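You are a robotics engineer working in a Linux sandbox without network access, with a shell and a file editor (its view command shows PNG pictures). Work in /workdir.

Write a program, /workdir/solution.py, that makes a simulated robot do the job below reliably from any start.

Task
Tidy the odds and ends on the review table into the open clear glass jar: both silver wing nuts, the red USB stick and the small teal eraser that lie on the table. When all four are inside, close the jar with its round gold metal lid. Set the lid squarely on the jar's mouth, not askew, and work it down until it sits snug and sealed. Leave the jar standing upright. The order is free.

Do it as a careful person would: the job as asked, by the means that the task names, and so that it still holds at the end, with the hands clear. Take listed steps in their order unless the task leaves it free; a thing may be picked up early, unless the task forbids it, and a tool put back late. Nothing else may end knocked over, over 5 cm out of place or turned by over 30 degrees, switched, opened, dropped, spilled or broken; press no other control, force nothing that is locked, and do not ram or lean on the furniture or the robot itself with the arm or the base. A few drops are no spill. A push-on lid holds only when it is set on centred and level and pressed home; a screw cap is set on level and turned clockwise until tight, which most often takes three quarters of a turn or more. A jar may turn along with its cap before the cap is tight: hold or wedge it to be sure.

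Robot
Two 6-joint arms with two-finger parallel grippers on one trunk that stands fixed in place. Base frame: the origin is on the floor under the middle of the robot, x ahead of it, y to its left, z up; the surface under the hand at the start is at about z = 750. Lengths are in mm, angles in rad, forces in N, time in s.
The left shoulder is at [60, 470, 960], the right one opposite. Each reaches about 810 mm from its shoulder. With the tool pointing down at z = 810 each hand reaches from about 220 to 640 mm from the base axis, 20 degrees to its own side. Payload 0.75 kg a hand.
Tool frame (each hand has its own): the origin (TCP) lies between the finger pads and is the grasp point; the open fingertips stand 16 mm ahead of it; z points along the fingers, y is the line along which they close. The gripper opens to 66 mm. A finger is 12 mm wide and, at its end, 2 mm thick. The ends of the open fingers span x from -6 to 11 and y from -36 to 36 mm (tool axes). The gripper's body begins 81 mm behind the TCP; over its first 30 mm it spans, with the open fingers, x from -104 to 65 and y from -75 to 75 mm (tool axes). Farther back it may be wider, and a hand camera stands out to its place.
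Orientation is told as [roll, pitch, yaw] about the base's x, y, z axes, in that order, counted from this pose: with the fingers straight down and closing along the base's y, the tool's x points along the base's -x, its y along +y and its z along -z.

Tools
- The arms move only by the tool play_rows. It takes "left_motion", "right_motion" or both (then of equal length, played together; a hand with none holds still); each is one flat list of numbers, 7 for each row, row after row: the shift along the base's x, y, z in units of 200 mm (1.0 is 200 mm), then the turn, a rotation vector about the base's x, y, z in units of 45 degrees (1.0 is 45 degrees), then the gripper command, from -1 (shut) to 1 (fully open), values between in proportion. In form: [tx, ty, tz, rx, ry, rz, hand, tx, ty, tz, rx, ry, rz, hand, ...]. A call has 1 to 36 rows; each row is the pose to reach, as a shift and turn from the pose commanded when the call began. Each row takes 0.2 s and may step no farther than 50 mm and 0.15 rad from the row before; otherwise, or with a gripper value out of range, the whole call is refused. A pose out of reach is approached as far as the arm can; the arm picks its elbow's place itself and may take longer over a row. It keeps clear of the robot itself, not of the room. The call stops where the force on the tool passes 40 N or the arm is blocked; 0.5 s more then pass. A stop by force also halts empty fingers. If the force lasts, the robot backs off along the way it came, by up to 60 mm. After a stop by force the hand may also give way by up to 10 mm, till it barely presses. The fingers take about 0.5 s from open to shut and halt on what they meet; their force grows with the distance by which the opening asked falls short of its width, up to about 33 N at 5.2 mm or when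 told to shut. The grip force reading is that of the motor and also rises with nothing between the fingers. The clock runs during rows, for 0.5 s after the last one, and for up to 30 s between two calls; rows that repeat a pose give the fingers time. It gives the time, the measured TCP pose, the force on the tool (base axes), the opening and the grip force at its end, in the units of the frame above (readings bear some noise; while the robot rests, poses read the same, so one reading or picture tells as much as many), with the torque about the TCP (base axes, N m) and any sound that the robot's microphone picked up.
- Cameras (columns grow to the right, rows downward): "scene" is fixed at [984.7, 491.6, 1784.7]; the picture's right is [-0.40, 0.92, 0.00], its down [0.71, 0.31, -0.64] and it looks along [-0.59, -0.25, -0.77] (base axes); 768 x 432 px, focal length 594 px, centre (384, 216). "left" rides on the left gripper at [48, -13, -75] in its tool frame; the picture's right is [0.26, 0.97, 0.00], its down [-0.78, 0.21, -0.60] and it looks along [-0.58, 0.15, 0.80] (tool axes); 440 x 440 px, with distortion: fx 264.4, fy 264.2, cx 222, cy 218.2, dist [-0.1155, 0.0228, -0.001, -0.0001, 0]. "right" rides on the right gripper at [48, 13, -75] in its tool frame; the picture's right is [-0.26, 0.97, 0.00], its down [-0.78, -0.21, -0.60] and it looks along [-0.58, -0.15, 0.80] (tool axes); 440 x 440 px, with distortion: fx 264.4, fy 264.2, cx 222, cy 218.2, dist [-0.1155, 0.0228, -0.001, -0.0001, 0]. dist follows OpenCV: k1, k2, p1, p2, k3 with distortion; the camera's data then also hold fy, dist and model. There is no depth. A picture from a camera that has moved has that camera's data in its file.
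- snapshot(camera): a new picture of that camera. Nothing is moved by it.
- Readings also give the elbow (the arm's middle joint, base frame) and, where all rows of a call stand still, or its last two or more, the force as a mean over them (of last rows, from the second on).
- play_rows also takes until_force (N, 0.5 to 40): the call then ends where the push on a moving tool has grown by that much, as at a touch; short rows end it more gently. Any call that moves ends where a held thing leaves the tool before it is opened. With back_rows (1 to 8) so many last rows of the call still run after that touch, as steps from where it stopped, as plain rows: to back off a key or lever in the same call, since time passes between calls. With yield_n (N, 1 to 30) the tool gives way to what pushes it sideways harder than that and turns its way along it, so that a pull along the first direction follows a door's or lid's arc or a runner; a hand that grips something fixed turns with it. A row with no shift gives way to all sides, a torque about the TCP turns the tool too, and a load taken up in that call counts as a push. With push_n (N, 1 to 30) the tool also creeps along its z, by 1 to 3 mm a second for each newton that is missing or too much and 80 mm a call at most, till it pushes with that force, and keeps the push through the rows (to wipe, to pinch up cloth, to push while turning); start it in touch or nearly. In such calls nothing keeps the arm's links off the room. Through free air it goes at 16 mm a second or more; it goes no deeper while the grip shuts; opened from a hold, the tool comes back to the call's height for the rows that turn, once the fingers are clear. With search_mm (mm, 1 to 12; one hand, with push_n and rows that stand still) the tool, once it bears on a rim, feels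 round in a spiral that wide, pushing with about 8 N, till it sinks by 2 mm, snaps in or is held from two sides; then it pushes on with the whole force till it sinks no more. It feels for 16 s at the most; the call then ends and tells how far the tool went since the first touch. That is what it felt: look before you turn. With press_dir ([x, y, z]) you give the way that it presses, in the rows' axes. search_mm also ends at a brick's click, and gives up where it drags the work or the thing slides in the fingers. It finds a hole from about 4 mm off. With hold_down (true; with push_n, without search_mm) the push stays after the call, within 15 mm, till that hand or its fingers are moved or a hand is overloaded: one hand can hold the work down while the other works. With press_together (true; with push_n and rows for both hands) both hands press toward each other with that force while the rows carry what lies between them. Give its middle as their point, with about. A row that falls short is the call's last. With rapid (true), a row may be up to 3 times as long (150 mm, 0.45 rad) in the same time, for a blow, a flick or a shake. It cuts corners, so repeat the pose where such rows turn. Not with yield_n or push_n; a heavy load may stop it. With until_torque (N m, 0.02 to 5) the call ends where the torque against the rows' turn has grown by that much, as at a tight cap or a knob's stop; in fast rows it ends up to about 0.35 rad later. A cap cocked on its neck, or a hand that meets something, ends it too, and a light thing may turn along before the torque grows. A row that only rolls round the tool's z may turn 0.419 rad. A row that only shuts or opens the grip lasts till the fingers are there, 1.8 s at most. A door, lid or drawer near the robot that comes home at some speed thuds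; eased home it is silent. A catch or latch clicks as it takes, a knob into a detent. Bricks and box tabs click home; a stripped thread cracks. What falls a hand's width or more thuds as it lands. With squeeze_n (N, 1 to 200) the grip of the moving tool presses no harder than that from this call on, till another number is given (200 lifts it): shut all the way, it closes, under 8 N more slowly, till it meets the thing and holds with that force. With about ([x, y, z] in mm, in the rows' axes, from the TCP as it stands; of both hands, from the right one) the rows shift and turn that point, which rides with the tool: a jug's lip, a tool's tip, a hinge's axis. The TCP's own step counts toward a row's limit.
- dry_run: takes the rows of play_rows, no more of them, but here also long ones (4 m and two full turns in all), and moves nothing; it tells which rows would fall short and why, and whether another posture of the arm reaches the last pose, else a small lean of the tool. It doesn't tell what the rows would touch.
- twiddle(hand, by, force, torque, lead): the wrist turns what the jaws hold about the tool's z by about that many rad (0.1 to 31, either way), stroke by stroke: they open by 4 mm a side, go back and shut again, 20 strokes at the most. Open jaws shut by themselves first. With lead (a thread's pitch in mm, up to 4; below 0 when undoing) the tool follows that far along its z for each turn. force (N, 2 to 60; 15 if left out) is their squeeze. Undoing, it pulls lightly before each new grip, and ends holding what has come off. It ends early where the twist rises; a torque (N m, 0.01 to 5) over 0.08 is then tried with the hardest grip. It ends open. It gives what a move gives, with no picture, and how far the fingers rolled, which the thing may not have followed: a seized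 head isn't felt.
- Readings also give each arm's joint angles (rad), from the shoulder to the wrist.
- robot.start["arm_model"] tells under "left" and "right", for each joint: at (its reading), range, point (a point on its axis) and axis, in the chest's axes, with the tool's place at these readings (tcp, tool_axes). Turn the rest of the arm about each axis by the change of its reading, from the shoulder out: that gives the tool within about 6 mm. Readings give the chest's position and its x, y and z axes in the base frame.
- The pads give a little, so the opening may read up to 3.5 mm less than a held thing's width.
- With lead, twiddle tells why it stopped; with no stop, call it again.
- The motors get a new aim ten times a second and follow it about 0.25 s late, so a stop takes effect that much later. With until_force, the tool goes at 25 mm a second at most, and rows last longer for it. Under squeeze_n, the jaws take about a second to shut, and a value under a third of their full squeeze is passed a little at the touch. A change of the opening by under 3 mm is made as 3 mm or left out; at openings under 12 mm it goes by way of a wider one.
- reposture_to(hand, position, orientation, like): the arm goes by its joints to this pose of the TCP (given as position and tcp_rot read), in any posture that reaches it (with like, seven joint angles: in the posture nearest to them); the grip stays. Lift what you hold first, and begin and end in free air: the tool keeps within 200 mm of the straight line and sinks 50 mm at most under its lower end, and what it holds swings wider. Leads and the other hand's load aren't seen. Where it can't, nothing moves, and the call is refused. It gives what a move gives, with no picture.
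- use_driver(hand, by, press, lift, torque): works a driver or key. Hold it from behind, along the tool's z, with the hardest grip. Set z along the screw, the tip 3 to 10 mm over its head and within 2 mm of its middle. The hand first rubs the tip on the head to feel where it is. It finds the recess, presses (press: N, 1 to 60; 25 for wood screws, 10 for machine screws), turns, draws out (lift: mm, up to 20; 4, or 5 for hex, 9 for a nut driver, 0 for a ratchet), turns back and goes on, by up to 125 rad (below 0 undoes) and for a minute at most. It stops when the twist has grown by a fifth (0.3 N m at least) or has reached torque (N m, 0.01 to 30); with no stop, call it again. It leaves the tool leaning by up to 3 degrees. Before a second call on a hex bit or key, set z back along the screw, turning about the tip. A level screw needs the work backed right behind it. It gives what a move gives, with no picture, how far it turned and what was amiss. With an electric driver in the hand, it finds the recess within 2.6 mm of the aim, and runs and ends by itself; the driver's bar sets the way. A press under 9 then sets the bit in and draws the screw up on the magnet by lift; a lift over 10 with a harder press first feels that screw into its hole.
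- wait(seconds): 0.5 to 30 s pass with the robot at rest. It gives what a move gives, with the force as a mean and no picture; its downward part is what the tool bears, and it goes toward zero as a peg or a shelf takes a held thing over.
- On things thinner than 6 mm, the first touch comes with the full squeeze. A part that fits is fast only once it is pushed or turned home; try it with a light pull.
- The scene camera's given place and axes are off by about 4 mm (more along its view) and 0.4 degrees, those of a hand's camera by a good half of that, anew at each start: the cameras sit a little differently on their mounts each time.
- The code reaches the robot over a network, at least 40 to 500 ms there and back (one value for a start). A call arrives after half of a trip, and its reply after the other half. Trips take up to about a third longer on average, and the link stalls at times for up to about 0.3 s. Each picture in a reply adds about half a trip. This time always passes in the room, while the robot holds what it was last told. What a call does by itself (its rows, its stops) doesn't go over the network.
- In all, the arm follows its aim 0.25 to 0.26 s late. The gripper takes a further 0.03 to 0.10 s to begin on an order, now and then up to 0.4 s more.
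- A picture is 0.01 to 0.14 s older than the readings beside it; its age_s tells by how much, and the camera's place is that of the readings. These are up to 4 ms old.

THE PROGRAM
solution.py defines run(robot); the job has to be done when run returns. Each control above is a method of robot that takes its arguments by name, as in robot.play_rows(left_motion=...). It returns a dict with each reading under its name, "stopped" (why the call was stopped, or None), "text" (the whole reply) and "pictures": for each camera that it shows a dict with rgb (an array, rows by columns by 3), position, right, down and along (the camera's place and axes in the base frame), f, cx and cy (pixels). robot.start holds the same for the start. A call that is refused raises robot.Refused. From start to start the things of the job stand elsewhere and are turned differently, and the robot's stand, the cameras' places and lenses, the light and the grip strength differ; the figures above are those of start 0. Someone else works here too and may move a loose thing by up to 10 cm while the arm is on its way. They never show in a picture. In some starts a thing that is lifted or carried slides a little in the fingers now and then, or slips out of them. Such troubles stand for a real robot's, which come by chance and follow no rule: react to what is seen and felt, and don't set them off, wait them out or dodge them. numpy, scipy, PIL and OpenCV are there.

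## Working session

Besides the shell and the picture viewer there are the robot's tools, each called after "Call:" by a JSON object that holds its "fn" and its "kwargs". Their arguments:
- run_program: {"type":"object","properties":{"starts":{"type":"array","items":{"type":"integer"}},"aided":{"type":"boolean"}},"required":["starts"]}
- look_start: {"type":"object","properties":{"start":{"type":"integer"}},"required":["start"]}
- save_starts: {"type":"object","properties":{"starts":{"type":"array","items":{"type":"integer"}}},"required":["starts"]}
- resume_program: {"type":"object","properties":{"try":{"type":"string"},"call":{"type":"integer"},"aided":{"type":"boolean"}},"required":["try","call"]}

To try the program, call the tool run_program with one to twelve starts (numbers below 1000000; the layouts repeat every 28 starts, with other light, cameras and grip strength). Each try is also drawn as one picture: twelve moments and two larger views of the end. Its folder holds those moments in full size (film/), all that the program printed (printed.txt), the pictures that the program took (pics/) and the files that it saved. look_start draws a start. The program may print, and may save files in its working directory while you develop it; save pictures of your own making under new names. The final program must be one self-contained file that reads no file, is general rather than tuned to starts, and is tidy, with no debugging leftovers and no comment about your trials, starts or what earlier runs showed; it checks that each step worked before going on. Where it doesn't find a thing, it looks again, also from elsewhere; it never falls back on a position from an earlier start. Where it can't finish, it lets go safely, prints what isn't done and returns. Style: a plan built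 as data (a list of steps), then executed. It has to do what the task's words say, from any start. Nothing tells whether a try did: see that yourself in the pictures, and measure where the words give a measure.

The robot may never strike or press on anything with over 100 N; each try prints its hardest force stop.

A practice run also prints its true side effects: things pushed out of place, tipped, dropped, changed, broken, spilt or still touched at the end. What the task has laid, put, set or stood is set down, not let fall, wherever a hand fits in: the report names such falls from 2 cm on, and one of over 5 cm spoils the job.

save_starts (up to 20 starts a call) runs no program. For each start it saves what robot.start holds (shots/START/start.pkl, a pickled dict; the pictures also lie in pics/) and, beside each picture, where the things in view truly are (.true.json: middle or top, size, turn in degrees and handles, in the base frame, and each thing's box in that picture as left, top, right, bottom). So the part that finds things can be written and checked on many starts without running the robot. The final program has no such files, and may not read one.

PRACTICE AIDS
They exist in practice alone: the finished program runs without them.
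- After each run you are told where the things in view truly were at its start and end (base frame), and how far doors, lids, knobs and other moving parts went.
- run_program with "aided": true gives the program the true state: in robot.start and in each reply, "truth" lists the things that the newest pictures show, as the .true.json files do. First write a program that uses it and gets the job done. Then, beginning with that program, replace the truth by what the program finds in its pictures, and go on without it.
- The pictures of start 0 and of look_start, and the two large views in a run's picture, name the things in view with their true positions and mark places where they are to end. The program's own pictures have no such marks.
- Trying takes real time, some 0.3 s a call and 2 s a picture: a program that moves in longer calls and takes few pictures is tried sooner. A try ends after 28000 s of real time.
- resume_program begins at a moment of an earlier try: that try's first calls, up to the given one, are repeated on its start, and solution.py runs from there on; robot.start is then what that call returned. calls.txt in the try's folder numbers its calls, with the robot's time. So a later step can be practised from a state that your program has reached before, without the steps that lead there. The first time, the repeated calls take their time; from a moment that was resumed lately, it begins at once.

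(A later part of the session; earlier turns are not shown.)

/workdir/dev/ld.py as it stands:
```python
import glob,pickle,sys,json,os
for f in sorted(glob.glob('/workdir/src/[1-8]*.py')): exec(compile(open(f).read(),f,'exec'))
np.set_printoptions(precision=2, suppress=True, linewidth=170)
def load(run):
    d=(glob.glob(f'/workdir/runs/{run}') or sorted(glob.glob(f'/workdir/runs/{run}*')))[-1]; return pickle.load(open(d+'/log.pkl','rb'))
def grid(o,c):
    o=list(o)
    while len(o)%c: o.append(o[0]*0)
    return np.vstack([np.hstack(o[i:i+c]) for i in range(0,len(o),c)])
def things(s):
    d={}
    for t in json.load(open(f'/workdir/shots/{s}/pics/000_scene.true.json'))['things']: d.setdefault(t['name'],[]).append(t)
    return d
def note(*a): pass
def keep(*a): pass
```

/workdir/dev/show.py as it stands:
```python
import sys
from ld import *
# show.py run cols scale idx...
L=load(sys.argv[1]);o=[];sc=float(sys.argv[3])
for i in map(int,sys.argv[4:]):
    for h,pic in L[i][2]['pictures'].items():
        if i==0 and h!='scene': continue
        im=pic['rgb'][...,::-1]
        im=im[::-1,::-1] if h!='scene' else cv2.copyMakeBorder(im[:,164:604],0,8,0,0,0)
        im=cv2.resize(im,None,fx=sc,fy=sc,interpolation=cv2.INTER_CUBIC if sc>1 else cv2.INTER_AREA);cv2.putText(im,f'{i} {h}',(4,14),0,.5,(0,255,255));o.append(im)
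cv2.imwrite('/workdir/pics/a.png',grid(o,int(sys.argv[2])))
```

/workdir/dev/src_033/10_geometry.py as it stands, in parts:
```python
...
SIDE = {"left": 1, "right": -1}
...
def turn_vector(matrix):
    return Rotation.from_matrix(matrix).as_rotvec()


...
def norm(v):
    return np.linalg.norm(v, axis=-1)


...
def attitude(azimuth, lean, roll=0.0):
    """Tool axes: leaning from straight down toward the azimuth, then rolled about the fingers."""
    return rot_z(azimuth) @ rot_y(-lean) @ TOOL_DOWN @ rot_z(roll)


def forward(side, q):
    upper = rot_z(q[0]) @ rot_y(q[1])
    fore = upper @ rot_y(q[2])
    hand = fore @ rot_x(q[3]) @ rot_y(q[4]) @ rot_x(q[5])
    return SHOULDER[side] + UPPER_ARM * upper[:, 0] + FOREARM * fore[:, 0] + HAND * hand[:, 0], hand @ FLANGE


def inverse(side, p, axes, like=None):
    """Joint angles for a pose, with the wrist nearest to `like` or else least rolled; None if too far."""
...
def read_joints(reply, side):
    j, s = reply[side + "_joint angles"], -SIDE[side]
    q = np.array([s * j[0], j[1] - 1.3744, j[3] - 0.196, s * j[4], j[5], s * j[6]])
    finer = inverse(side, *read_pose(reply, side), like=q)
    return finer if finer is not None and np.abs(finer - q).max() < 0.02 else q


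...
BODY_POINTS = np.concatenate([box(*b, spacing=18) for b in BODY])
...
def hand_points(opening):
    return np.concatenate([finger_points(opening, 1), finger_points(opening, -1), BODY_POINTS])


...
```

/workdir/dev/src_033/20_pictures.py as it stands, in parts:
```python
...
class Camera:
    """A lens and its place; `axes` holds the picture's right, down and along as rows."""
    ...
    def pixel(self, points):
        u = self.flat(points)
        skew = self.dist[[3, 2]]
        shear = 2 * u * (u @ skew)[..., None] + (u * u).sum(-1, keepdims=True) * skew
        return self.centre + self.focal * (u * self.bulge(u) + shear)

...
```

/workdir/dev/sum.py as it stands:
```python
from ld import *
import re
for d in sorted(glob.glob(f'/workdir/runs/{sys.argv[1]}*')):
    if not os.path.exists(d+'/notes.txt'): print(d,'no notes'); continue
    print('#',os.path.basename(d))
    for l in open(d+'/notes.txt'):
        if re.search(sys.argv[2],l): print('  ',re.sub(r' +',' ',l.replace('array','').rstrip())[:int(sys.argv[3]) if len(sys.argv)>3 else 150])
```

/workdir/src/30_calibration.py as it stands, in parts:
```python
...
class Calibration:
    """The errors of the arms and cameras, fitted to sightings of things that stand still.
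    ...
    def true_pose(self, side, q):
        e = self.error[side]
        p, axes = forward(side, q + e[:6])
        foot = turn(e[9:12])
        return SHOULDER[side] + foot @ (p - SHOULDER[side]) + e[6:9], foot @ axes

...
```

```bash
cd /workdir/dev; python3 sum.py 036 '.' 230 | tail -48
```

```text
   [37] lid right [-0.1 -0.2 1.4] [-0.2 0.2 0. ] 0.97 0.69 1.0
   [38] reach [ 1.6 -1.3 -2.1] [0.4 0.2 0.2] [ -8.6 6.2 -2.8 -11.2 -4. 3.1] [-1.2 -9.3 -3.4 -0.5 1.5 -0.9] [100. 112.4 100. 100. 99.4 108. ]
   [39] reach [0.5 0.7 1.4] [-0.1 -0.1 0.1] [-0.2 -3.9 -0.3 -1. 4.2 -1.9] [ 1.2 -9.3 3.5 0.5 1.5 -0.9] [103.9 112.4 102.4 108. 99.4 108. ]
   [40] reach [-1.1 0.2 -2.7] [-0.4 0.2 0.1] [ 2.2 3.8 -0.3 1.9 0.5 -1.7] [-1. 8.5 3.5 -0.5 -1.6 0.9] [103.9 103.4 102.4 108. 107.3 116.6]
   [41] reach [-0.4 -0.4 -0. ] [ 0.1 -0. 0. ] [-0.6 0.8 0.8 -1.1 -2.2 0.3] [-0.7 -8.7 2.7 0.5 0.6 0.6] [103.9 105.9 102.4 108. 107.3 116.6]
   [42] lid in [ 0.7 -0.3 1.8] 44.7 [103.9 105.9 106.9 108. 107.3 126. ] 39.58 right
   [43] lid grip [1.7 0.6 2.3] 24.3
   [45] lid right [-0.5 -0.5 -0.2] [-5.3 4.9 -0.1] 0.87 0.54 0.88
   [45] hold [ 2.4 -11.7 45.3] [ 2. 100. -1.]
   [47] reach [ 0.1 1. -1.3] [-0.4 -0.2 0.3] [-1. 2.8 -1.9 -2.7 0.8 -3.9] [-0.3 8.2 -3.3 -0.5 -1.7 1. ] [103.9 105.9 98.4 91.4 115.9 126. ]
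   [48] reach [0.8 0.6 1.7] [ 0.2 -0.1 -0.2] [-0. -2.3 -1.6 2.5 1.1 -1.4] [ 1.2 -7.6 3.6 0.4 -1.7 1. ] [103.9 98.3 106.3 84.1 115.9 126. ]
   [49] reach [-1.1 0.1 1.4] [ 0.2 -0.1 0.1] [ 2.6 -2.4 1.3 1.6 -1.4 0.3] [-1.2 8.2 2.3 -0.5 -0.3 0.7] [103.9 105.9 106.3 90.8 115.9 126. ]
   [50] reach [-1.1 -0.1 -0.8] [-0.1 0.2 0.2] [ 0.7 0. 1.2 -1.6 1. 1.9] [-1.2 8.2 -3.9 0.5 0.8 -1.1] [103.9 105.9 114.8 90.8 115.9 136. ]
   [51] lid right [ 8. 6.8 -3.5] [-7.5 9. -0.1] 0.74 0.53 0.89
   [51] hold [ 2.1 -12.3 57. ] [ 1.2 99.9 -3.7]
   [53] reach [-0.7 -0.6 -1.1] [-0.8 0.1 -0.1] [ 2.1 -2.9 0. 6.1 8.2 -8.1] [-1.2 9.3 -1.1 -0.5 -1.9 1.1] [103.3 123.6 123.9 98.1 125.2 140. ]
   [54] lid right [-0.5 -0.5 -0.2] [-10.5 10.8 -0.1] 0.89 0.53 0.87
   [54] hold [ 2.5 -11.8 45.4] [ 1.2 100. -1.2]
   [56] reach [-0.5 -0.7 -1. ] [-0.2 0.1 0.3] [-1.5 0.1 2.2 -4.5 0.7 1.5] [ 1.3 9.5 2. -0.5 -1.9 1. ] [111.5 123. 114. 98.1 124.4 128.8]
   [57] lid right [ 8.6 7.5 -3.8] [-7.9 8.7 -0.1] 0.75 0.52 0.89
   [57] hold [ 2.2 -12.3 58. ] [ 1. 99.9 -3.9]
   [59] reach [ 0.1 -0.5 -1.7] [-0.1 -0.1 0.1] [-1. 4.6 0.6 -2.7 -3.7 2. ] [-0.3 7.8 -4. -0.4 -1.7 0.9] [102.6 104.1 118.6 83. 113.1 109. ]
   [60] reach [-2. 0.8 1.9] [ 0.2 -0.1 0. ] [ 6.2 -3.2 0.1 6.7 -0.6 -2. ] [ 1.2 -7.2 -4. 0.4 1.8 -0.8] [102.6 95.8 118.6 76.4 122.2 100.3]
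   [61] reach [-0.4 1. -0.1] [ 0. 0.1 -0.2] [ 3.3 0.6 -2.4 6.1 1.2 -1.2] [-1.3 6.6 -1.7 -0.4 0.6 0.9] [110.8 93.7 118.6 82.5 122.2 108.3]
   [62] lid right [ 9. 6.1 -4. ] [-8.7 9.9 -0.1] 0.73 0.53 0.88
   [62] hold [ 1. -12.4 57.4] [ 0.8 99.9 -3.8]
   [62] below (([ 1.5, -0.1, 0. ]), np.float64(1.0))
   [63] reach [ 3.2 -0.6 -0.3] [0.1 0. 0. ] [ -9.8 1.1 -0.5 -10.8 0.5 2.8] [-1.3 7.1 -3.5 -0.4 -1.8 0.9] [110.8 93.7 118.6 82.5 122.2 108.3]
   [64] reach [-0.9 0.4 -1. ] [-0.2 0.1 0. ] [ 2.7 0.9 -0.8 3.1 1.8 -1.5] [ 1.2 -7.4 4.2 0.4 -1.8 -0.8] [102. 96.6 124.2 75.9 122.2 99.7]
   [65] reach [ 0.2 -1.3 1. ] [-0.1 -0.1 0. ] [-1.5 -3.6 2.5 -1.1 1. -2.1] [-1.1 -7.3 1.7 -0.3 -1.8 0.9] [ 93.8 96.6 124.2 69.8 122.2 107.6]
   [66] reach [ 0.6 -1.3 2. ] [ 0.4 -0.2 -0.1] [-1.4 -2. 2.7 -1.5 -5.1 2.6] [ 1.2 7.8 -4.2 0.4 -1.8 0.9] [101.3 103.2 124.2 75.4 122.2 107.6]
   [67] reach [ 0.6 -1.1 2. ] [ 0.4 -0.2 -0.1] [-1.2 -1.9 2.3 -1.2 -4.9 2.4] [ 1.2 7.8 -4.2 0.4 2. -0.9] [101.3 103.2 124.2 75.4 131.9 116.2]
   [68] reach [ 0.6 -1. 2. ] [ 0.4 -0.2 -0.1] [-1.2 -1.8 2.1 -1.1 -4.8 2.3] [ 1.2 7.8 -4.2 0.4 2. -0.9] [101.3 103.2 124.2 75.4 131.9 116.2]
   [69] lid down [ 0.5 -0.8 14. ] 24.3
   [72] == square the lid in the jar's mouth
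   [78] !! the lid isn't on the jar
   [78] == square the lid in the jar's mouth
   [82] !! the lid isn't on the jar
   [82] == square the lid in the jar's mouth
   [86] !! the lid isn't on the jar
   [86] == square the lid in the jar's mouth
   [90] !! the lid isn't on the jar
   [90] == square the lid in the jar's mouth
   [94] !! the lid isn't on the jar
   [94] == set down what is held
   [94] == set down what is held
   [94] == take the hands clear
   [94] cpu 21.69
```

```bash
cd /workdir/dev; python3 - <<'E'
from ld import *
L=load('036')
for i in (65,66,68,69): print(i,L[i][2]['text'][:900].replace('\n',' | '),'\n')
print([k for k in L[69][2]])
E
python3 show.py 036 3 1 45 51 54 62 75 78 2>&1 | tail -1; python3 - <<'E'
import os; os.chdir('/workdir/dev')
import sys; sys.path.insert(0,'.')
from ld import *
L=load('036'); print([(i,kw['camera']) for i,(n,kw,r) in enumerate(L) if n=='snapshot' and i>60])
E
```

```text
65 time: 524.3 | left_position: [275.4, 475.8, 1011.2] | left_tcp_rot: [0.065, 0.051, -0.01] | left_force: [2.7, -0.5, 0.3] | left_wrist_torque: [-0.01, -0.04, -0.02] | left_width: 66.0 | left_finger_force: 0.1 | left_joint angles: [0.031, -0.428, 0.0, 2.157, -0.063, 1.466, 0.028] | left_elbow: [-10.2, 472.0, 1258.1] | right_position: [248.1, -144.3, 889.8] | right_tcp_rot: [1.332, 0.017, -0.803] | right_force: [1.1, 9.1, -11.5] | right_wrist_torque: [-0.13, 0.17, -0.11] | right_width: 24.3 | right_finger_force: 31.6 | right_joint angles: [1.318, 0.281, 0.0, 2.672, 0.578, -1.173, 1.482] | right_elbow: [95.0, -334.3, 1232.1] | right joints allow a turn about the tool's z of: [0.873, -3.84] | chest position: [-0.2, -0.1, 960.1] | chest axes: [[1.0, 0.0, 0.0], [0.0, 1.0, 0.0], [0.0, 0.0, 1.0]] 

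66 time: 525.5 | left_position: [275.4, 475.8, 1011.3] | left_tcp_rot: [0.065, 0.051, -0.01] | left_force: [3.0, -0.5, -0.5] | left_wrist_torque: [-0.03, -0.09, -0.01] | left_width: 66.0 | left_finger_force: 0.1 | left_joint angles: [0.031, -0.428, 0.0, 2.157, -0.063, 1.466, 0.028] | left_elbow: [-10.2, 472.0, 1258.1] | right_position: [248.4, -144.3, 890.8] | right_tcp_rot: [1.34, 0.023, -0.805] | right_force: [0.0, -6.2, 4.3] | right_wrist_torque: [0.12, -0.17, 0.1] | right_width: 24.3 | right_finger_force: 32.1 | right_joint angles: [1.318, 0.283, 0.0, 2.672, 0.578, -1.182, 1.491] | right_elbow: [95.0, -333.0, 1231.0] | right joints allow a turn about the tool's z of: [0.175, -3.665] | chest position: [-0.2, -0.1, 960.1] | chest axes: [[1.0, 0.0, 0.0], [0.0, 1.0, 0.0], [0.0, 0.0, 1.0]] 

68 time: 527.7 | left_position: [275.4, 475.8, 1011.3] | left_tcp_rot: [0.065, 0.051, -0.01] | left_force: [1.6, -0.8, -1.0] | left_wrist_torque: [0.0, -0.14, -0.03] | left_width: 66.0 | left_finger_force: 0.1 | left_joint angles: [0.031, -0.429, 0.0, 2.157, -0.063, 1.466, 0.028] | left_elbow: [-10.2, 472.0, 1258.1] | right_position: [248.4, -144.0, 890.8] | right_tcp_rot: [1.34, 0.023, -0.805] | right_force: [0.9, -4.7, 5.3] | right_wrist_torque: [0.14, -0.14, 0.09] | right_width: 24.3 | right_finger_force: 32.2 | right_joint angles: [1.319, 0.284, 0.0, 2.672, 0.578, -1.182, 1.491] | right_elbow: [95.0, -333.0, 1231.0] | right joints allow a turn about the tool's z of: [0.175, -3.142] | chest position: [-0.2, -0.1, 960.1] | chest axes: [[1.0, 0.0, 0.0], [0.0, 1.0, 0.0], [0.0, 0.0, 1.0]] 

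69 time: 528.9 | left_position: [275.3, 475.8, 1011.4] | left_tcp_rot: [0.065, 0.051, -0.009] | left_force: [1.7, 0.1, -1.3] | left_wrist_torque: [-0.01, -0.12, -0.04] | left_width: 66.0 | left_finger_force: 0.2 | left_joint angles: [0.031, -0.429, 0.0, 2.157, -0.063, 1.466, 0.028] | left_elbow: [-10.2, 472.0, 1258.1] | right_position: [248.3, -143.8, 890.8] | right_tcp_rot: [1.34, 0.024, -0.805] | right_force: [1.2, -4.9, 4.5] | right_wrist_torque: [0.14, -0.16, 0.08] | right_width: 24.3 | right_finger_force: 32.3 | right_joint angles: [1.319, 0.284, 0.0, 2.67, 0.578, -1.182, 1.491] | right_elbow: [95.0, -333.0, 1231.0] | right hand out of reach, approached as far as the arm can: row 2 (row 2: the arm would meet the robot's body; short by 5.0 mm and 0.0 rad) | right joints allow a turn about the tool's z of: [0.175, -3.142] | chest position: [-0.2, -0.1, 960.1] | chest axes: [[1.0, 0.0, 0.0], [0.0, 1.0, 0.0], [0.0, 0.0, 1.0]] 

['stopped', 'text', 'time', 'left_position', 'left_tcp_rot', 'left_force', 'left_wrist_torque', 'left_width', 'left_finger_force', 'left_joint angles', 'left_elbow', 'right_position', 'right_tcp_rot', 'right_force', 'right_wrist_torque', 'right_width', 'right_finger_force', 'right_joint angles', 'right_elbow', 'right hand out of reach, approached as far as the arm can', "right joints allow a turn about the tool's z of", 'chest position', 'chest axes', 'pictures']
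[(62, 'right'), (76, 'right'), (78, 'scene'), (80, 'right'), (82, 'scene'), (84, 'right'), (86, 'scene'), (88, 'right'), (90, 'scene'), (92, 'right'), (94, 'scene')]
```

```bash
cd /workdir/dev; python3 show.py 036 3 1 45 51 54 62 76 78; grep -l "robot's body" ../runs/*/printed.txt | head; python3 - <<'E'
from ld import *
import collections
for d in sorted(glob.glob('/workdir/runs/0[2-3]*')):
    if not os.path.exists(d+'/log.pkl'): continue
    L=pickle.load(open(d+'/log.pkl','rb'))
    for i,(n,kw,r) in enumerate(L):
        for k in r:
            if 'out of reach' in k: print(os.path.basename(d),i,k[:5],r[k[:5].strip()+'_position'],str(r[k])[:130])
E
```

```text
034_start207 29 left  [318.2, -58.4, 953.7] row 25 (row 25: joint 6 at its end (1 is at the shoulder); short by 7.0 mm and 0.052 rad)
036_start207 67 right [248.4, -144.1, 890.8] row 1 (row 1: the arm would meet the robot's body; short by 4.0 mm and 0.017 rad)
036_start207 69 right [248.3, -143.8, 890.8] row 2 (row 2: the arm would meet the robot's body; short by 5.0 mm and 0.0 rad)
```

View /workdir/pics/a.png

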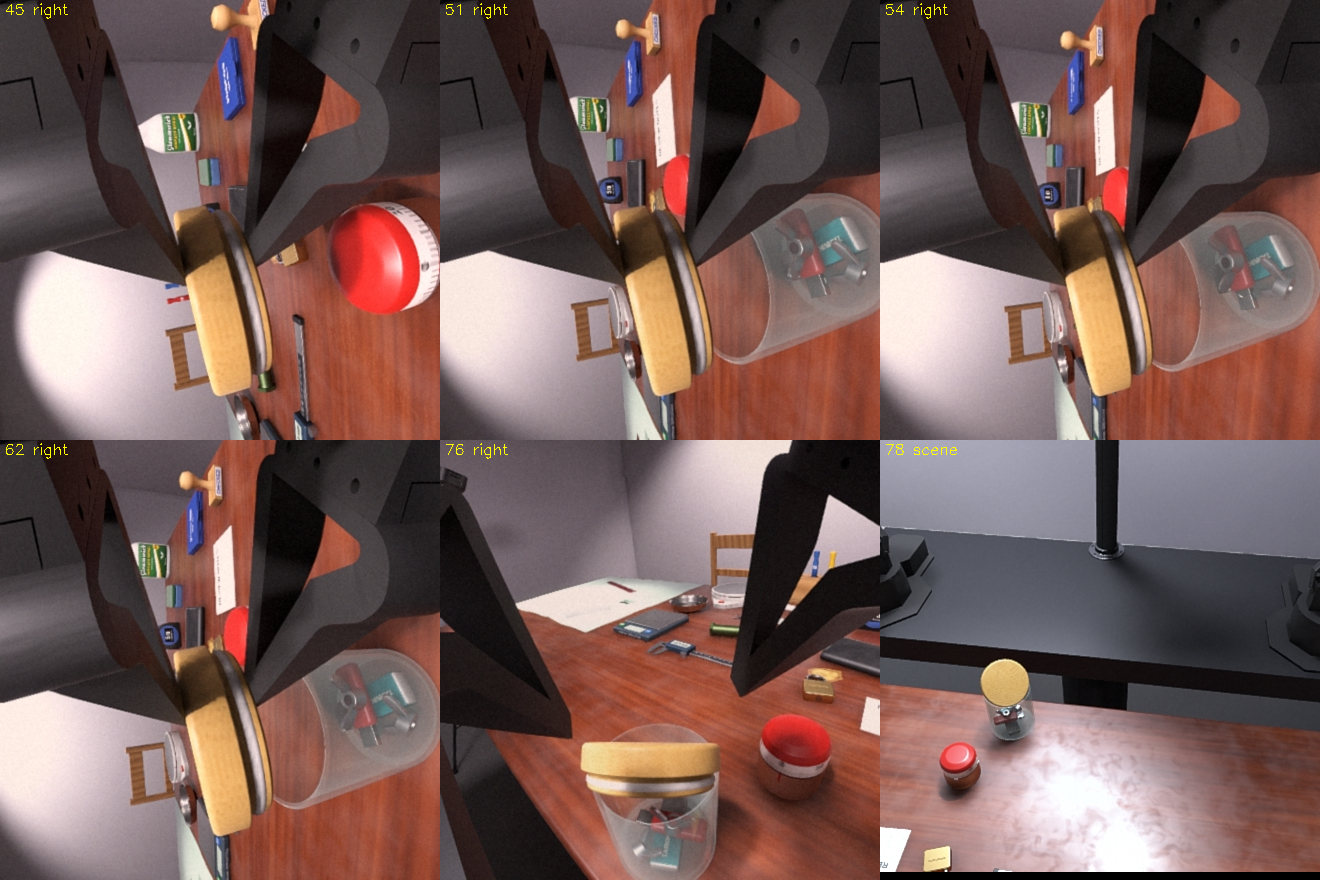

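```bash
cd /workdir/dev; cat /tmp/t71.out; ls -la /tmp/new.pkl /tmp/old.pkl; python3 sum.py 02 'lid down' 60 | grep lid | awk '{print $4,$5,$6,$7}' | tr '\n' ';'; cat mkresume2.py; python3 - <<'E'
from ld import *
L=load('036')
im=L[78][2]['pictures']['scene']['rgb'][...,::-1]
im=(255*(im/255.)**0.55).astype(np.uint8)
pic=L[78][2]['pictures']['scene']; v=Camera(pic)
im=cv2.resize(im,None,fx=1.7,fy=1.7,interpolation=cv2.INTER_CUBIC)
cv2.imwrite('/workdir/pics/a.png',im[:480]); print(v.place)
E
```

```text
-rw-r--r-- 1 agent agent 34616 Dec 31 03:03 /tmp/new.pkl
-rw-r--r-- 1 agent agent 34616 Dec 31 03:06 /tmp/old.pkl
[0.7 0.7 2.9] 24.5;[1. 0.5 5.4] 24.4;[-0.3 0.9 3.7] 24.6;[ 1.2 -0.1 1.3];[2. 1.1 3.7] 24.6;[-0.6 0.1 0.4] 25.0;[-0.1 0.9 2.5] 24.0;[0.7 0.1 3.4] 24.7;[-1. -0.4 -1.3] 24.7;[ 1.1 -0.5 0.1];[0.8 2.1 3.5] 24.5;[-1.1 -1. -1.7] 24.2;[-0.7 -0.2 -2.1] 24.6;[ 1.1 -0.1 -0.7];[-0.3 -1.1 0.1] 24.3;[-1.4 -0.4 -1.2] 24.1;[-0.3 -0.5 2. ];[-1.2 1.6 -0.9] 24.5;[-0.2 0. 1.9] 24.4;[-0.1 -0.6 -0.7] 24.4;[-0.7 -0.9 -2.5] 24.5;[-1. -0.1 0.7] 24.2;[-0.3 0.2 -1. ];[-0.8 0.8 0.8] 24.5;[-0.6 0.2 1.8] 24.4;[ 1.3 -1.2 -0.9];[ 0.2 -0.8 -0.8];[ 0.1 0. -0.5];[-0.1 -0.2 -0.4] 24.4;# mkresume2.py RUN CALL FIRSTSTEP [extra code] -> xr.py  (for unaided logs)
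from ld import *
L=load(sys.argv[1]); call=int(sys.argv[2])
e,m,l=[v for n,kw,r in L[:call+1] for k,v in kw.get('_keep',[]) if k=='cal'][-1]
cal=Calibration(); cal.error,cal.mount_shifts,cal.landmarks=e,m,l
for n,kw,r in L[1:]:
    if kw.get('camera')=='scene':
        v=View(r['pictures']['scene'],'scene'); cal.correct(v); edge=table_edge(v); break
extra=sys.argv[4] if len(sys.argv)>4 else 'pass'
open('xr.py','w').write(f'''
def restore(self):
    c = self.calibration
    c.error = {{k: np.array(v) for k, v in { {k:v.tolist() for k,v in cal.error.items()} }.items()}}
    c.mount_shifts = {{k: [np.array(x) for x in v] for k, v in { {k:[x.tolist() for x in v] for k,v in cal.mount_shifts.items()} }.items()}}
    c.landmarks = [np.array(x) for x in {[x.tolist() for x in cal.landmarks]}]
    keep('cal', (c.error, c.mount_shifts, c.landmarks))
    self.jar = Post(at_height(c.landmarks[0], TABLE), JAR_RADIUS, RIM)
    self.timer = Post(at_height(c.landmarks[1], TABLE), LID_RADIUS, TIMER_TOP + LID_HEIGHT)
    self.edge = {edge}
    for arm in self.arms.values(): arm.opening = arm.width
    {extra}
PLAN[:] = [Step(1, 'restore', restore)] + PLAN[{sys.argv[3]}:]
''')
[ 884.2  140.  1527.8]
```

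View /workdir/pics/a.png

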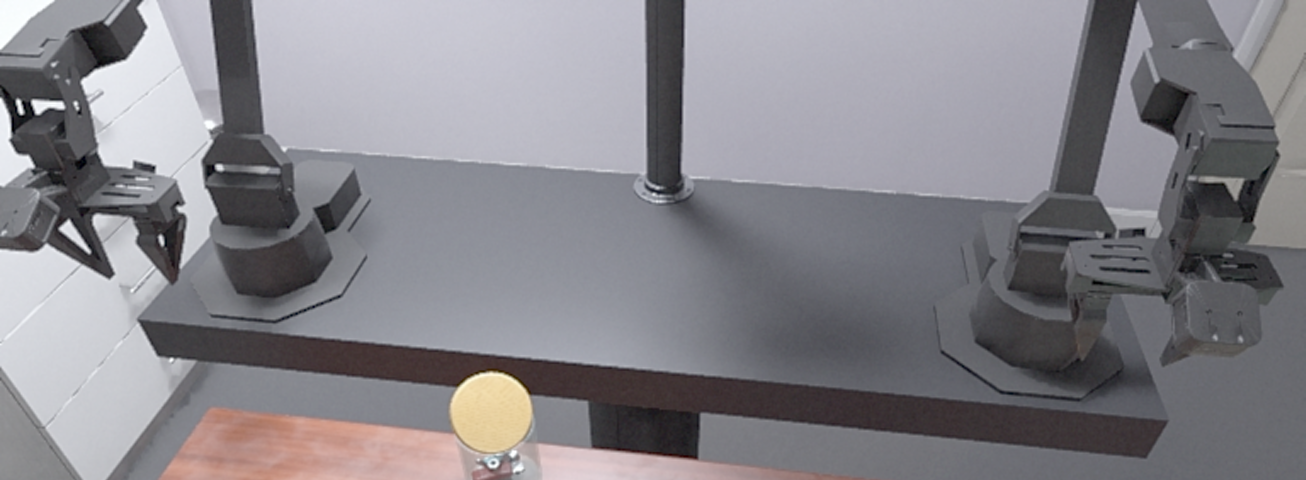

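```bash
cd /workdir/dev; python3 - <<'E'
from ld import *
L=load('036'); v=Camera(L[78][2]['pictures']['scene'])
v2=Camera(load('034_start202')[4][2]['pictures']['scene'])
px=np.array([(139,318),(1166,420)])/1.7
f=lambda x: np.r_[(v.pixel(np.array([[x[0],-x[1],x[2]],[x[0],x[1],x[2]]]))-px).ravel(), v2.pixel(np.array([x[0],-x[1],x[2]]))-(329,41)]
r=least_squares(f,[150,560,850]); print(r.x,r.fun)
# the hand when stopped
for i in (63,64,65,66,69):
    q=read_joints(L[i][2],'right'); p,a=forward('right',q); P=p+hand_points(24)@a.T
    out,over=P[:,0]-r.x[0],P[:,2]-r.x[2]
    gap=np.hypot(np.maximum(out,0),np.maximum(over,0))+np.minimum(np.maximum(out,over),0); k=gap.argmin(); print(i,gap[k],P[k],hand_points(24)[k])
new={r[0]:r for r in pickle.load(open('/tmp/new.pkl','rb'))}
for o in pickle.load(open('/tmp/old.pkl','rb')):
    n=new[o[0]]; d=[]
    for side in SIDE:
        ca,cb=Calibration(),Calibration(); ca.error,cb.error=o[3],n[3]
        q=inverse(side,np.array([380,SIDE[side]*100,800.]),attitude(0,.3)); (pa,aa),(pb,ab)=ca.true_pose(side,q),cb.true_pose(side,q)
        d+=[norm((pa-o[5])-(pb-n[5])),np.degrees(norm(turn_vector(aa@ab.T)))]
    print(o[0],o[1],n[1],list(o[2].values()),list(n[2].values()),np.round(d,1))
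E
```

```text
[177.95 601.12 834.18] [-0.3  -0.32 -0.4   0.82  0.52 -0.64]
63 1.0040987466991282 [ 168.09 -196.47  835.19] [ 18.5 -75.  -81. ]
64 0.3166164156573359 [ 176.   -208.32  834.5 ] [  1. -75. -81.]
65 1.9285445758940796 [ 177.39 -209.91  836.11] [  1. -75. -81.]
66 2.171387137681677 [ 177.63 -209.22  836.36] [  1. -75. -81.]
69 2.17366707916824 [ 177.49 -208.68  836.36] [  1. -75. -81.]
023_start16@0 True True [(11, 11, 0.8), (6, 10, 2.0)] [(11, 11, 0.8), (7, 10, 1.1)] [0.  0.  0.2 0.1]
023_start17@0 True True [(11, 11, 0.7), (11, 11, 0.9)] [(11, 11, 0.7), (10, 11, 0.9)] [0.  0.  0.1 0. ]
023_start35@0 True True [(10, 10, 0.6), (10, 10, 0.7)] [(11, 11, 0.7), (10, 10, 0.8)] [0.4 0.  0.1 0. ]
023_start36@0 False False [(6, 7, 0.9), (11, 11, 1.0)] [(6, 7, 0.9), (11, 11, 0.9)] [0.4 0.  0.3 0. ]
023_start38@0 True True [(10, 10, 0.7), (12, 12, 0.9)] [(10, 10, 0.8), (12, 12, 0.9)] [0.1 0.  0.  0. ]
024_start14@0 True True [(12, 12, 0.9), (12, 12, 1.1)] [(12, 12, 0.9), (12, 12, 1.1)] [0. 0. 0. 0.]
024_start19@0 True True [(10, 10, 0.5), (9, 11, 1.3)] [(11, 11, 0.5), (9, 11, 1.3)] [0.1 0.  0.1 0. ]
024_start27@0 True True [(12, 12, 0.8), (11, 12, 0.9)] [(12, 12, 0.8), (11, 12, 0.9)] [0. 0. 0. 0.]
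024_start32@0 True True [(10, 10, 0.6), (11, 11, 0.8)] [(10, 10, 0.6), (11, 11, 0.8)] [0. 0. 0. 0.]
024_start8@0 True True [(10, 10, 0.4), (11, 11, 0.7)] [(10, 10, 0.5), (11, 11, 0.8)] [0.  0.  0.1 0. ]
025_start100@0 True True [(11, 11, 0.6), (10, 10, 0.7)] [(11, 11, 0.6), (9, 10, 0.7)] [0.  0.  0.1 0. ]
025_start101@0 True True [(11, 11, 0.8), (9, 11, 0.8)] [(11, 11, 0.8), (8, 11, 0.9)] [0.  0.  0.1 0. ]
025_start102@0 True True [(12, 12, 0.5), (10, 10, 0.8)] [(12, 12, 0.5), (9, 10, 1.3)] [0.1 0.  0.3 0.1]
025_start103@0 True True [(10, 11, 0.9), (9, 11, 1.0)] [(11, 11, 0.9), (9, 11, 0.9)] [0.1 0.  0.1 0. ]
025_start104@0 True True [(12, 12, 0.5), (10, 12, 0.6)] [(12, 12, 0.4), (10, 12, 0.6)] [0. 0. 0. 0.]
025_start105@0 True True [(10, 10, 0.8), (10, 11, 0.7)] [(10, 10, 0.8), (9, 11, 0.7)] [0.  0.  0.1 0. ]
028_start106@0 True True [(11, 11, 0.7), (11, 12, 1.0)] [(11, 11, 0.7), (11, 12, 0.9)] [0.1 0.  0.  0. ]
028_start107@0 True True [(12, 12, 0.5), (9, 11, 0.7)] [(12, 12, 0.4), (10, 11, 0.6)] [0.  0.  0.3 0.1]
028_start108@0 True True [(11, 11, 0.7), (9, 10, 0.9)] [(11, 11, 0.7), (10, 10, 0.8)] [0.  0.  0.  0.1]
028_start109@0 True True [(11, 11, 0.8), (9, 10, 0.9)] [(11, 11, 0.8), (9, 10, 0.9)] [0.4 0.1 0.1 0. ]
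028_start110@0 True True [(10, 10, 0.8), (11, 12, 0.5)] [(10, 10, 0.8), (12, 12, 0.5)] [0.  0.  0.1 0. ]
028_start111@0 True True [(12, 12, 0.6), (11, 12, 0.9)] [(12, 12, 0.6), (11, 12, 0.8)] [0. 0. 0. 0.]
028_start112@0 True True [(9, 9, 0.7), (9, 10, 0.9)] [(9, 9, 0.7), (9, 10, 1.0)] [0. 0. 0. 0.]
028_start113@0 True True [(10, 10, 0.8), (11, 12, 1.0)] [(10, 10, 0.8), (12, 12, 1.0)] [0.1 0.  0.2 0.1]
028_start114@0 False False [(8, 8, 1.1), (11, 12, 0.5)] [(8, 8, 1.0), (11, 12, 0.5)] [0.1 0.  0.1 0. ]
028_start115@0 True True [(10, 10, 0.6), (9, 12, 1.5)] [(10, 10, 0.6), (9, 12, 1.5)] [0. 0. 0. 0.]
028_start116@0 True True [(10, 10, 0.8), (9, 10, 1.2)] [(10, 10, 0.8), (10, 10, 0.9)] [0.1 0.  0.4 0. ]
028_start117@0 True True [(12, 12, 0.7), (11, 11, 0.7)] [(12, 12, 0.7), (11, 11, 0.8)] [0.1 0.  0.1 0. ]
034_start202@0 False True [(2, 5, 4.9), (12, 12, 1.4)] [(6, 9, 1.4), (12, 12, 1.4)] [1.7 0.3 0.1 0.1]
034_start207@0 True True [(9, 9, 0.9), (9, 10, 1.3)] [(9, 9, 0.9), (9, 10, 1.3)] [0. 0. 0. 0.]
034_start202@32 False True [(2, 5, 4.8), (10, 11, 1.0)] [(7, 9, 1.4), (10, 11, 1.0)] [4.  2.  0.8 0.6]
034_start202@62 False True [(0, 5, 8.5), (12, 12, 1.1)] [(6, 9, 1.4), (11, 12, 1.1)] [3.4 2.3 0.6 0.4]
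034_start202@92 False True [(1, 5, 7.1), (11, 12, 1.1)] [(7, 9, 1.1), (10, 12, 1.5)] [1.1 0.8 0.2 0.1]
```

```bash
cd /workdir/dev; cat > t72.py <<'E'
from ld import *
def gap(P):
    out,over=P[:,0]-178,P[:,2]-834
    return np.hypot(np.maximum(out,0),np.maximum(over,0))+np.minimum(np.maximum(out,over),0)
print(len(BODY_POINTS))
for d in sorted(d for p in sys.argv[1:] for d in glob.glob(f'/workdir/runs/{p}*')):
    if not os.path.exists(d+'/log.pkl'): continue
    L=pickle.load(open(d+'/log.pkl','rb')); c=Calibration(); best={}
    for i,(n,kw,r) in enumerate(L):
        for k,v in kw.get('_keep',[]):
            if k=='cal': c.error=v[0]; lm=v[2]
        for s in SIDE:
            if s+'_position' not in r: continue
            q=read_joints(r,s)
            for nm,(p,a) in (('read',forward(s,q)),('true',c.true_pose(s,q))):
                g=gap(p+BODY_POINTS@a.T); k=g.argmin()
                if g[k]<best.get(nm,(1e9,))[0]: best[nm]=(round(float(g[k]),1),i,s[0],BODY_POINTS[k].round().tolist())
    if min(b[0] for b in best.values())<30: print(os.path.basename(d),np.round(lm[0][:2]),np.round(lm[1][:2]),best)
E
python3 t72.py 02 034 036; python3 - <<'E'
from ld import *
T=[things(s) for s in sorted(map(int,os.listdir('/workdir/shots'))) if os.path.exists(f'/workdir/shots/{s}/pics/000_scene.true.json')]
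for n in ('glass storage jar','lid','eraser','usb stick','wing nut'):
    P=np.array([t.get('middle') or t.get('top') for x in T for t in x.get(n,[])]); print(n,len(P),P.min(0),P.max(0))
E
```

```text
448
021_start13 [490.  31.] [ 472. -119.] {'read': (20.5, 37, 'r', [35.0, -38.0, -230.0]), 'true': (26.6, 37, 'r', [35.0, -38.0, -230.0])}
021_start31 [335.   6.] [ 464. -121.] {'read': (20.2, 37, 'r', [35.0, -38.0, -230.0]), 'true': (16.7, 37, 'r', [35.0, -38.0, -230.0])}
021_start4 [353. -89.] [ 474. -175.] {'read': (19.3, 38, 'r', [35.0, -38.0, -230.0]), 'true': (12.8, 38, 'r', [35.0, -38.0, -230.0])}
023_start16 [353.  26.] [ 472. -120.] {'read': (22.8, 37, 'r', [35.0, -38.0, -230.0]), 'true': (25.4, 37, 'r', [35.0, -38.0, -230.0])}
023_start17 [357.  82.] [ 473. -122.] {'read': (25.0, 37, 'r', [35.0, -38.0, -230.0]), 'true': (24.9, 37, 'r', [35.0, -38.0, -230.0])}
023_start35 [397.   7.] [ 469. -170.] {'read': (7.2, 37, 'r', [-35.0, 38.0, -230.0]), 'true': (5.9, 37, 'r', [-35.0, 38.0, -230.0])}
023_start36 [414. 103.] [ 469. -170.] {'read': (11.9, 67, 'r', [35.0, -38.0, -230.0]), 'true': (10.9, 67, 'r', [35.0, -38.0, -230.0])}
024_start27 [446.  35.] [ 471. -122.] {'read': (32.3, 78, 'r', [-110.0, 40.0, -86.0]), 'true': (28.5, 78, 'r', [-110.0, 40.0, -86.0])}
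025_start100 [355.  26.] [ 473. -120.] {'read': (22.3, 155, 'r', [35.0, -38.0, -230.0]), 'true': (25.8, 155, 'r', [35.0, -38.0, -230.0])}
025_start101 [358.  80.] [ 474. -124.] {'read': (22.7, 142, 'r', [35.0, -38.0, -230.0]), 'true': (24.6, 142, 'r', [35.0, -38.0, -230.0])}
025_start104 [477. -23.] [ 469. -170.] {'read': (18.6, 142, 'r', [35.0, -38.0, -230.0]), 'true': (8.8, 142, 'r', [35.0, -38.0, -230.0])}
025_start105 [415. -14.] [ 472. -170.] {'read': (7.8, 136, 'r', [35.0, -38.0, -230.0]), 'true': (11.5, 136, 'r', [35.0, -38.0, -230.0])}
026_start101 [415. -14.] [ 472. -170.] {'read': (23.7, 0, 'r', [35.0, -38.0, -230.0]), 'true': (23.7, 0, 'r', [35.0, -38.0, -230.0])}
027_start101 [358.  80.] [ 474. -124.] {'read': (28.4, 36, 'l', [36.0, 75.0, -115.0]), 'true': (33.9, 0, 'r', [35.0, -38.0, -230.0])}
028_start107 [487. -98.] [ 472. -213.] {'read': (-5.8, 140, 'r', [35.0, -38.0, -230.0]), 'true': (-0.3, 140, 'r', [35.0, -38.0, -230.0])}
028_start108 [409. -41.] [ 472. -217.] {'read': (-2.4, 135, 'r', [35.0, -38.0, -230.0]), 'true': (1.1, 135, 'r', [35.0, -38.0, -230.0])}
028_start110 [379.  31.] [ 418. -172.] {'read': (-16.5, 124, 'r', [35.0, -38.0, -230.0]), 'true': (-17.1, 124, 'r', [35.0, -38.0, -214.0])}
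028_start111 [444.  39.] [ 469. -118.] {'read': (26.3, 131, 'r', [35.0, -38.0, -230.0]), 'true': (22.8, 131, 'r', [35.0, -38.0, -230.0])}
028_start115 [336.   8.] [ 466. -119.] {'read': (20.7, 136, 'r', [35.0, -38.0, -230.0]), 'true': (17.8, 136, 'r', [35.0, -38.0, -230.0])}
028_start116 [353. -85.] [ 474. -171.] {'read': (19.2, 136, 'r', [35.0, -38.0, -230.0]), 'true': (13.2, 136, 'r', [35.0, -38.0, -230.0])}
034_start207 [292. -27.] [ 418. -173.] {'read': (-14.9, 134, 'r', [35.0, -38.0, -214.0]), 'true': (-13.1, 134, 'r', [35.0, -38.0, -214.0])}
036_start207 [ 294. -117.] [ 419. -174.] {'read': (-16.7, 36, 'r', [35.0, -38.0, -214.0]), 'true': (-14.2, 36, 'r', [35.0, -38.0, -214.0])}Traceback (most recent call last):
  File "<stdin>", line 4, in <module>
    return umr_minimum(a, axis, None, out, keepdims, initial, where)
TypeError: '<=' not supported between instances of 'NoneType' and 'NoneType'
```

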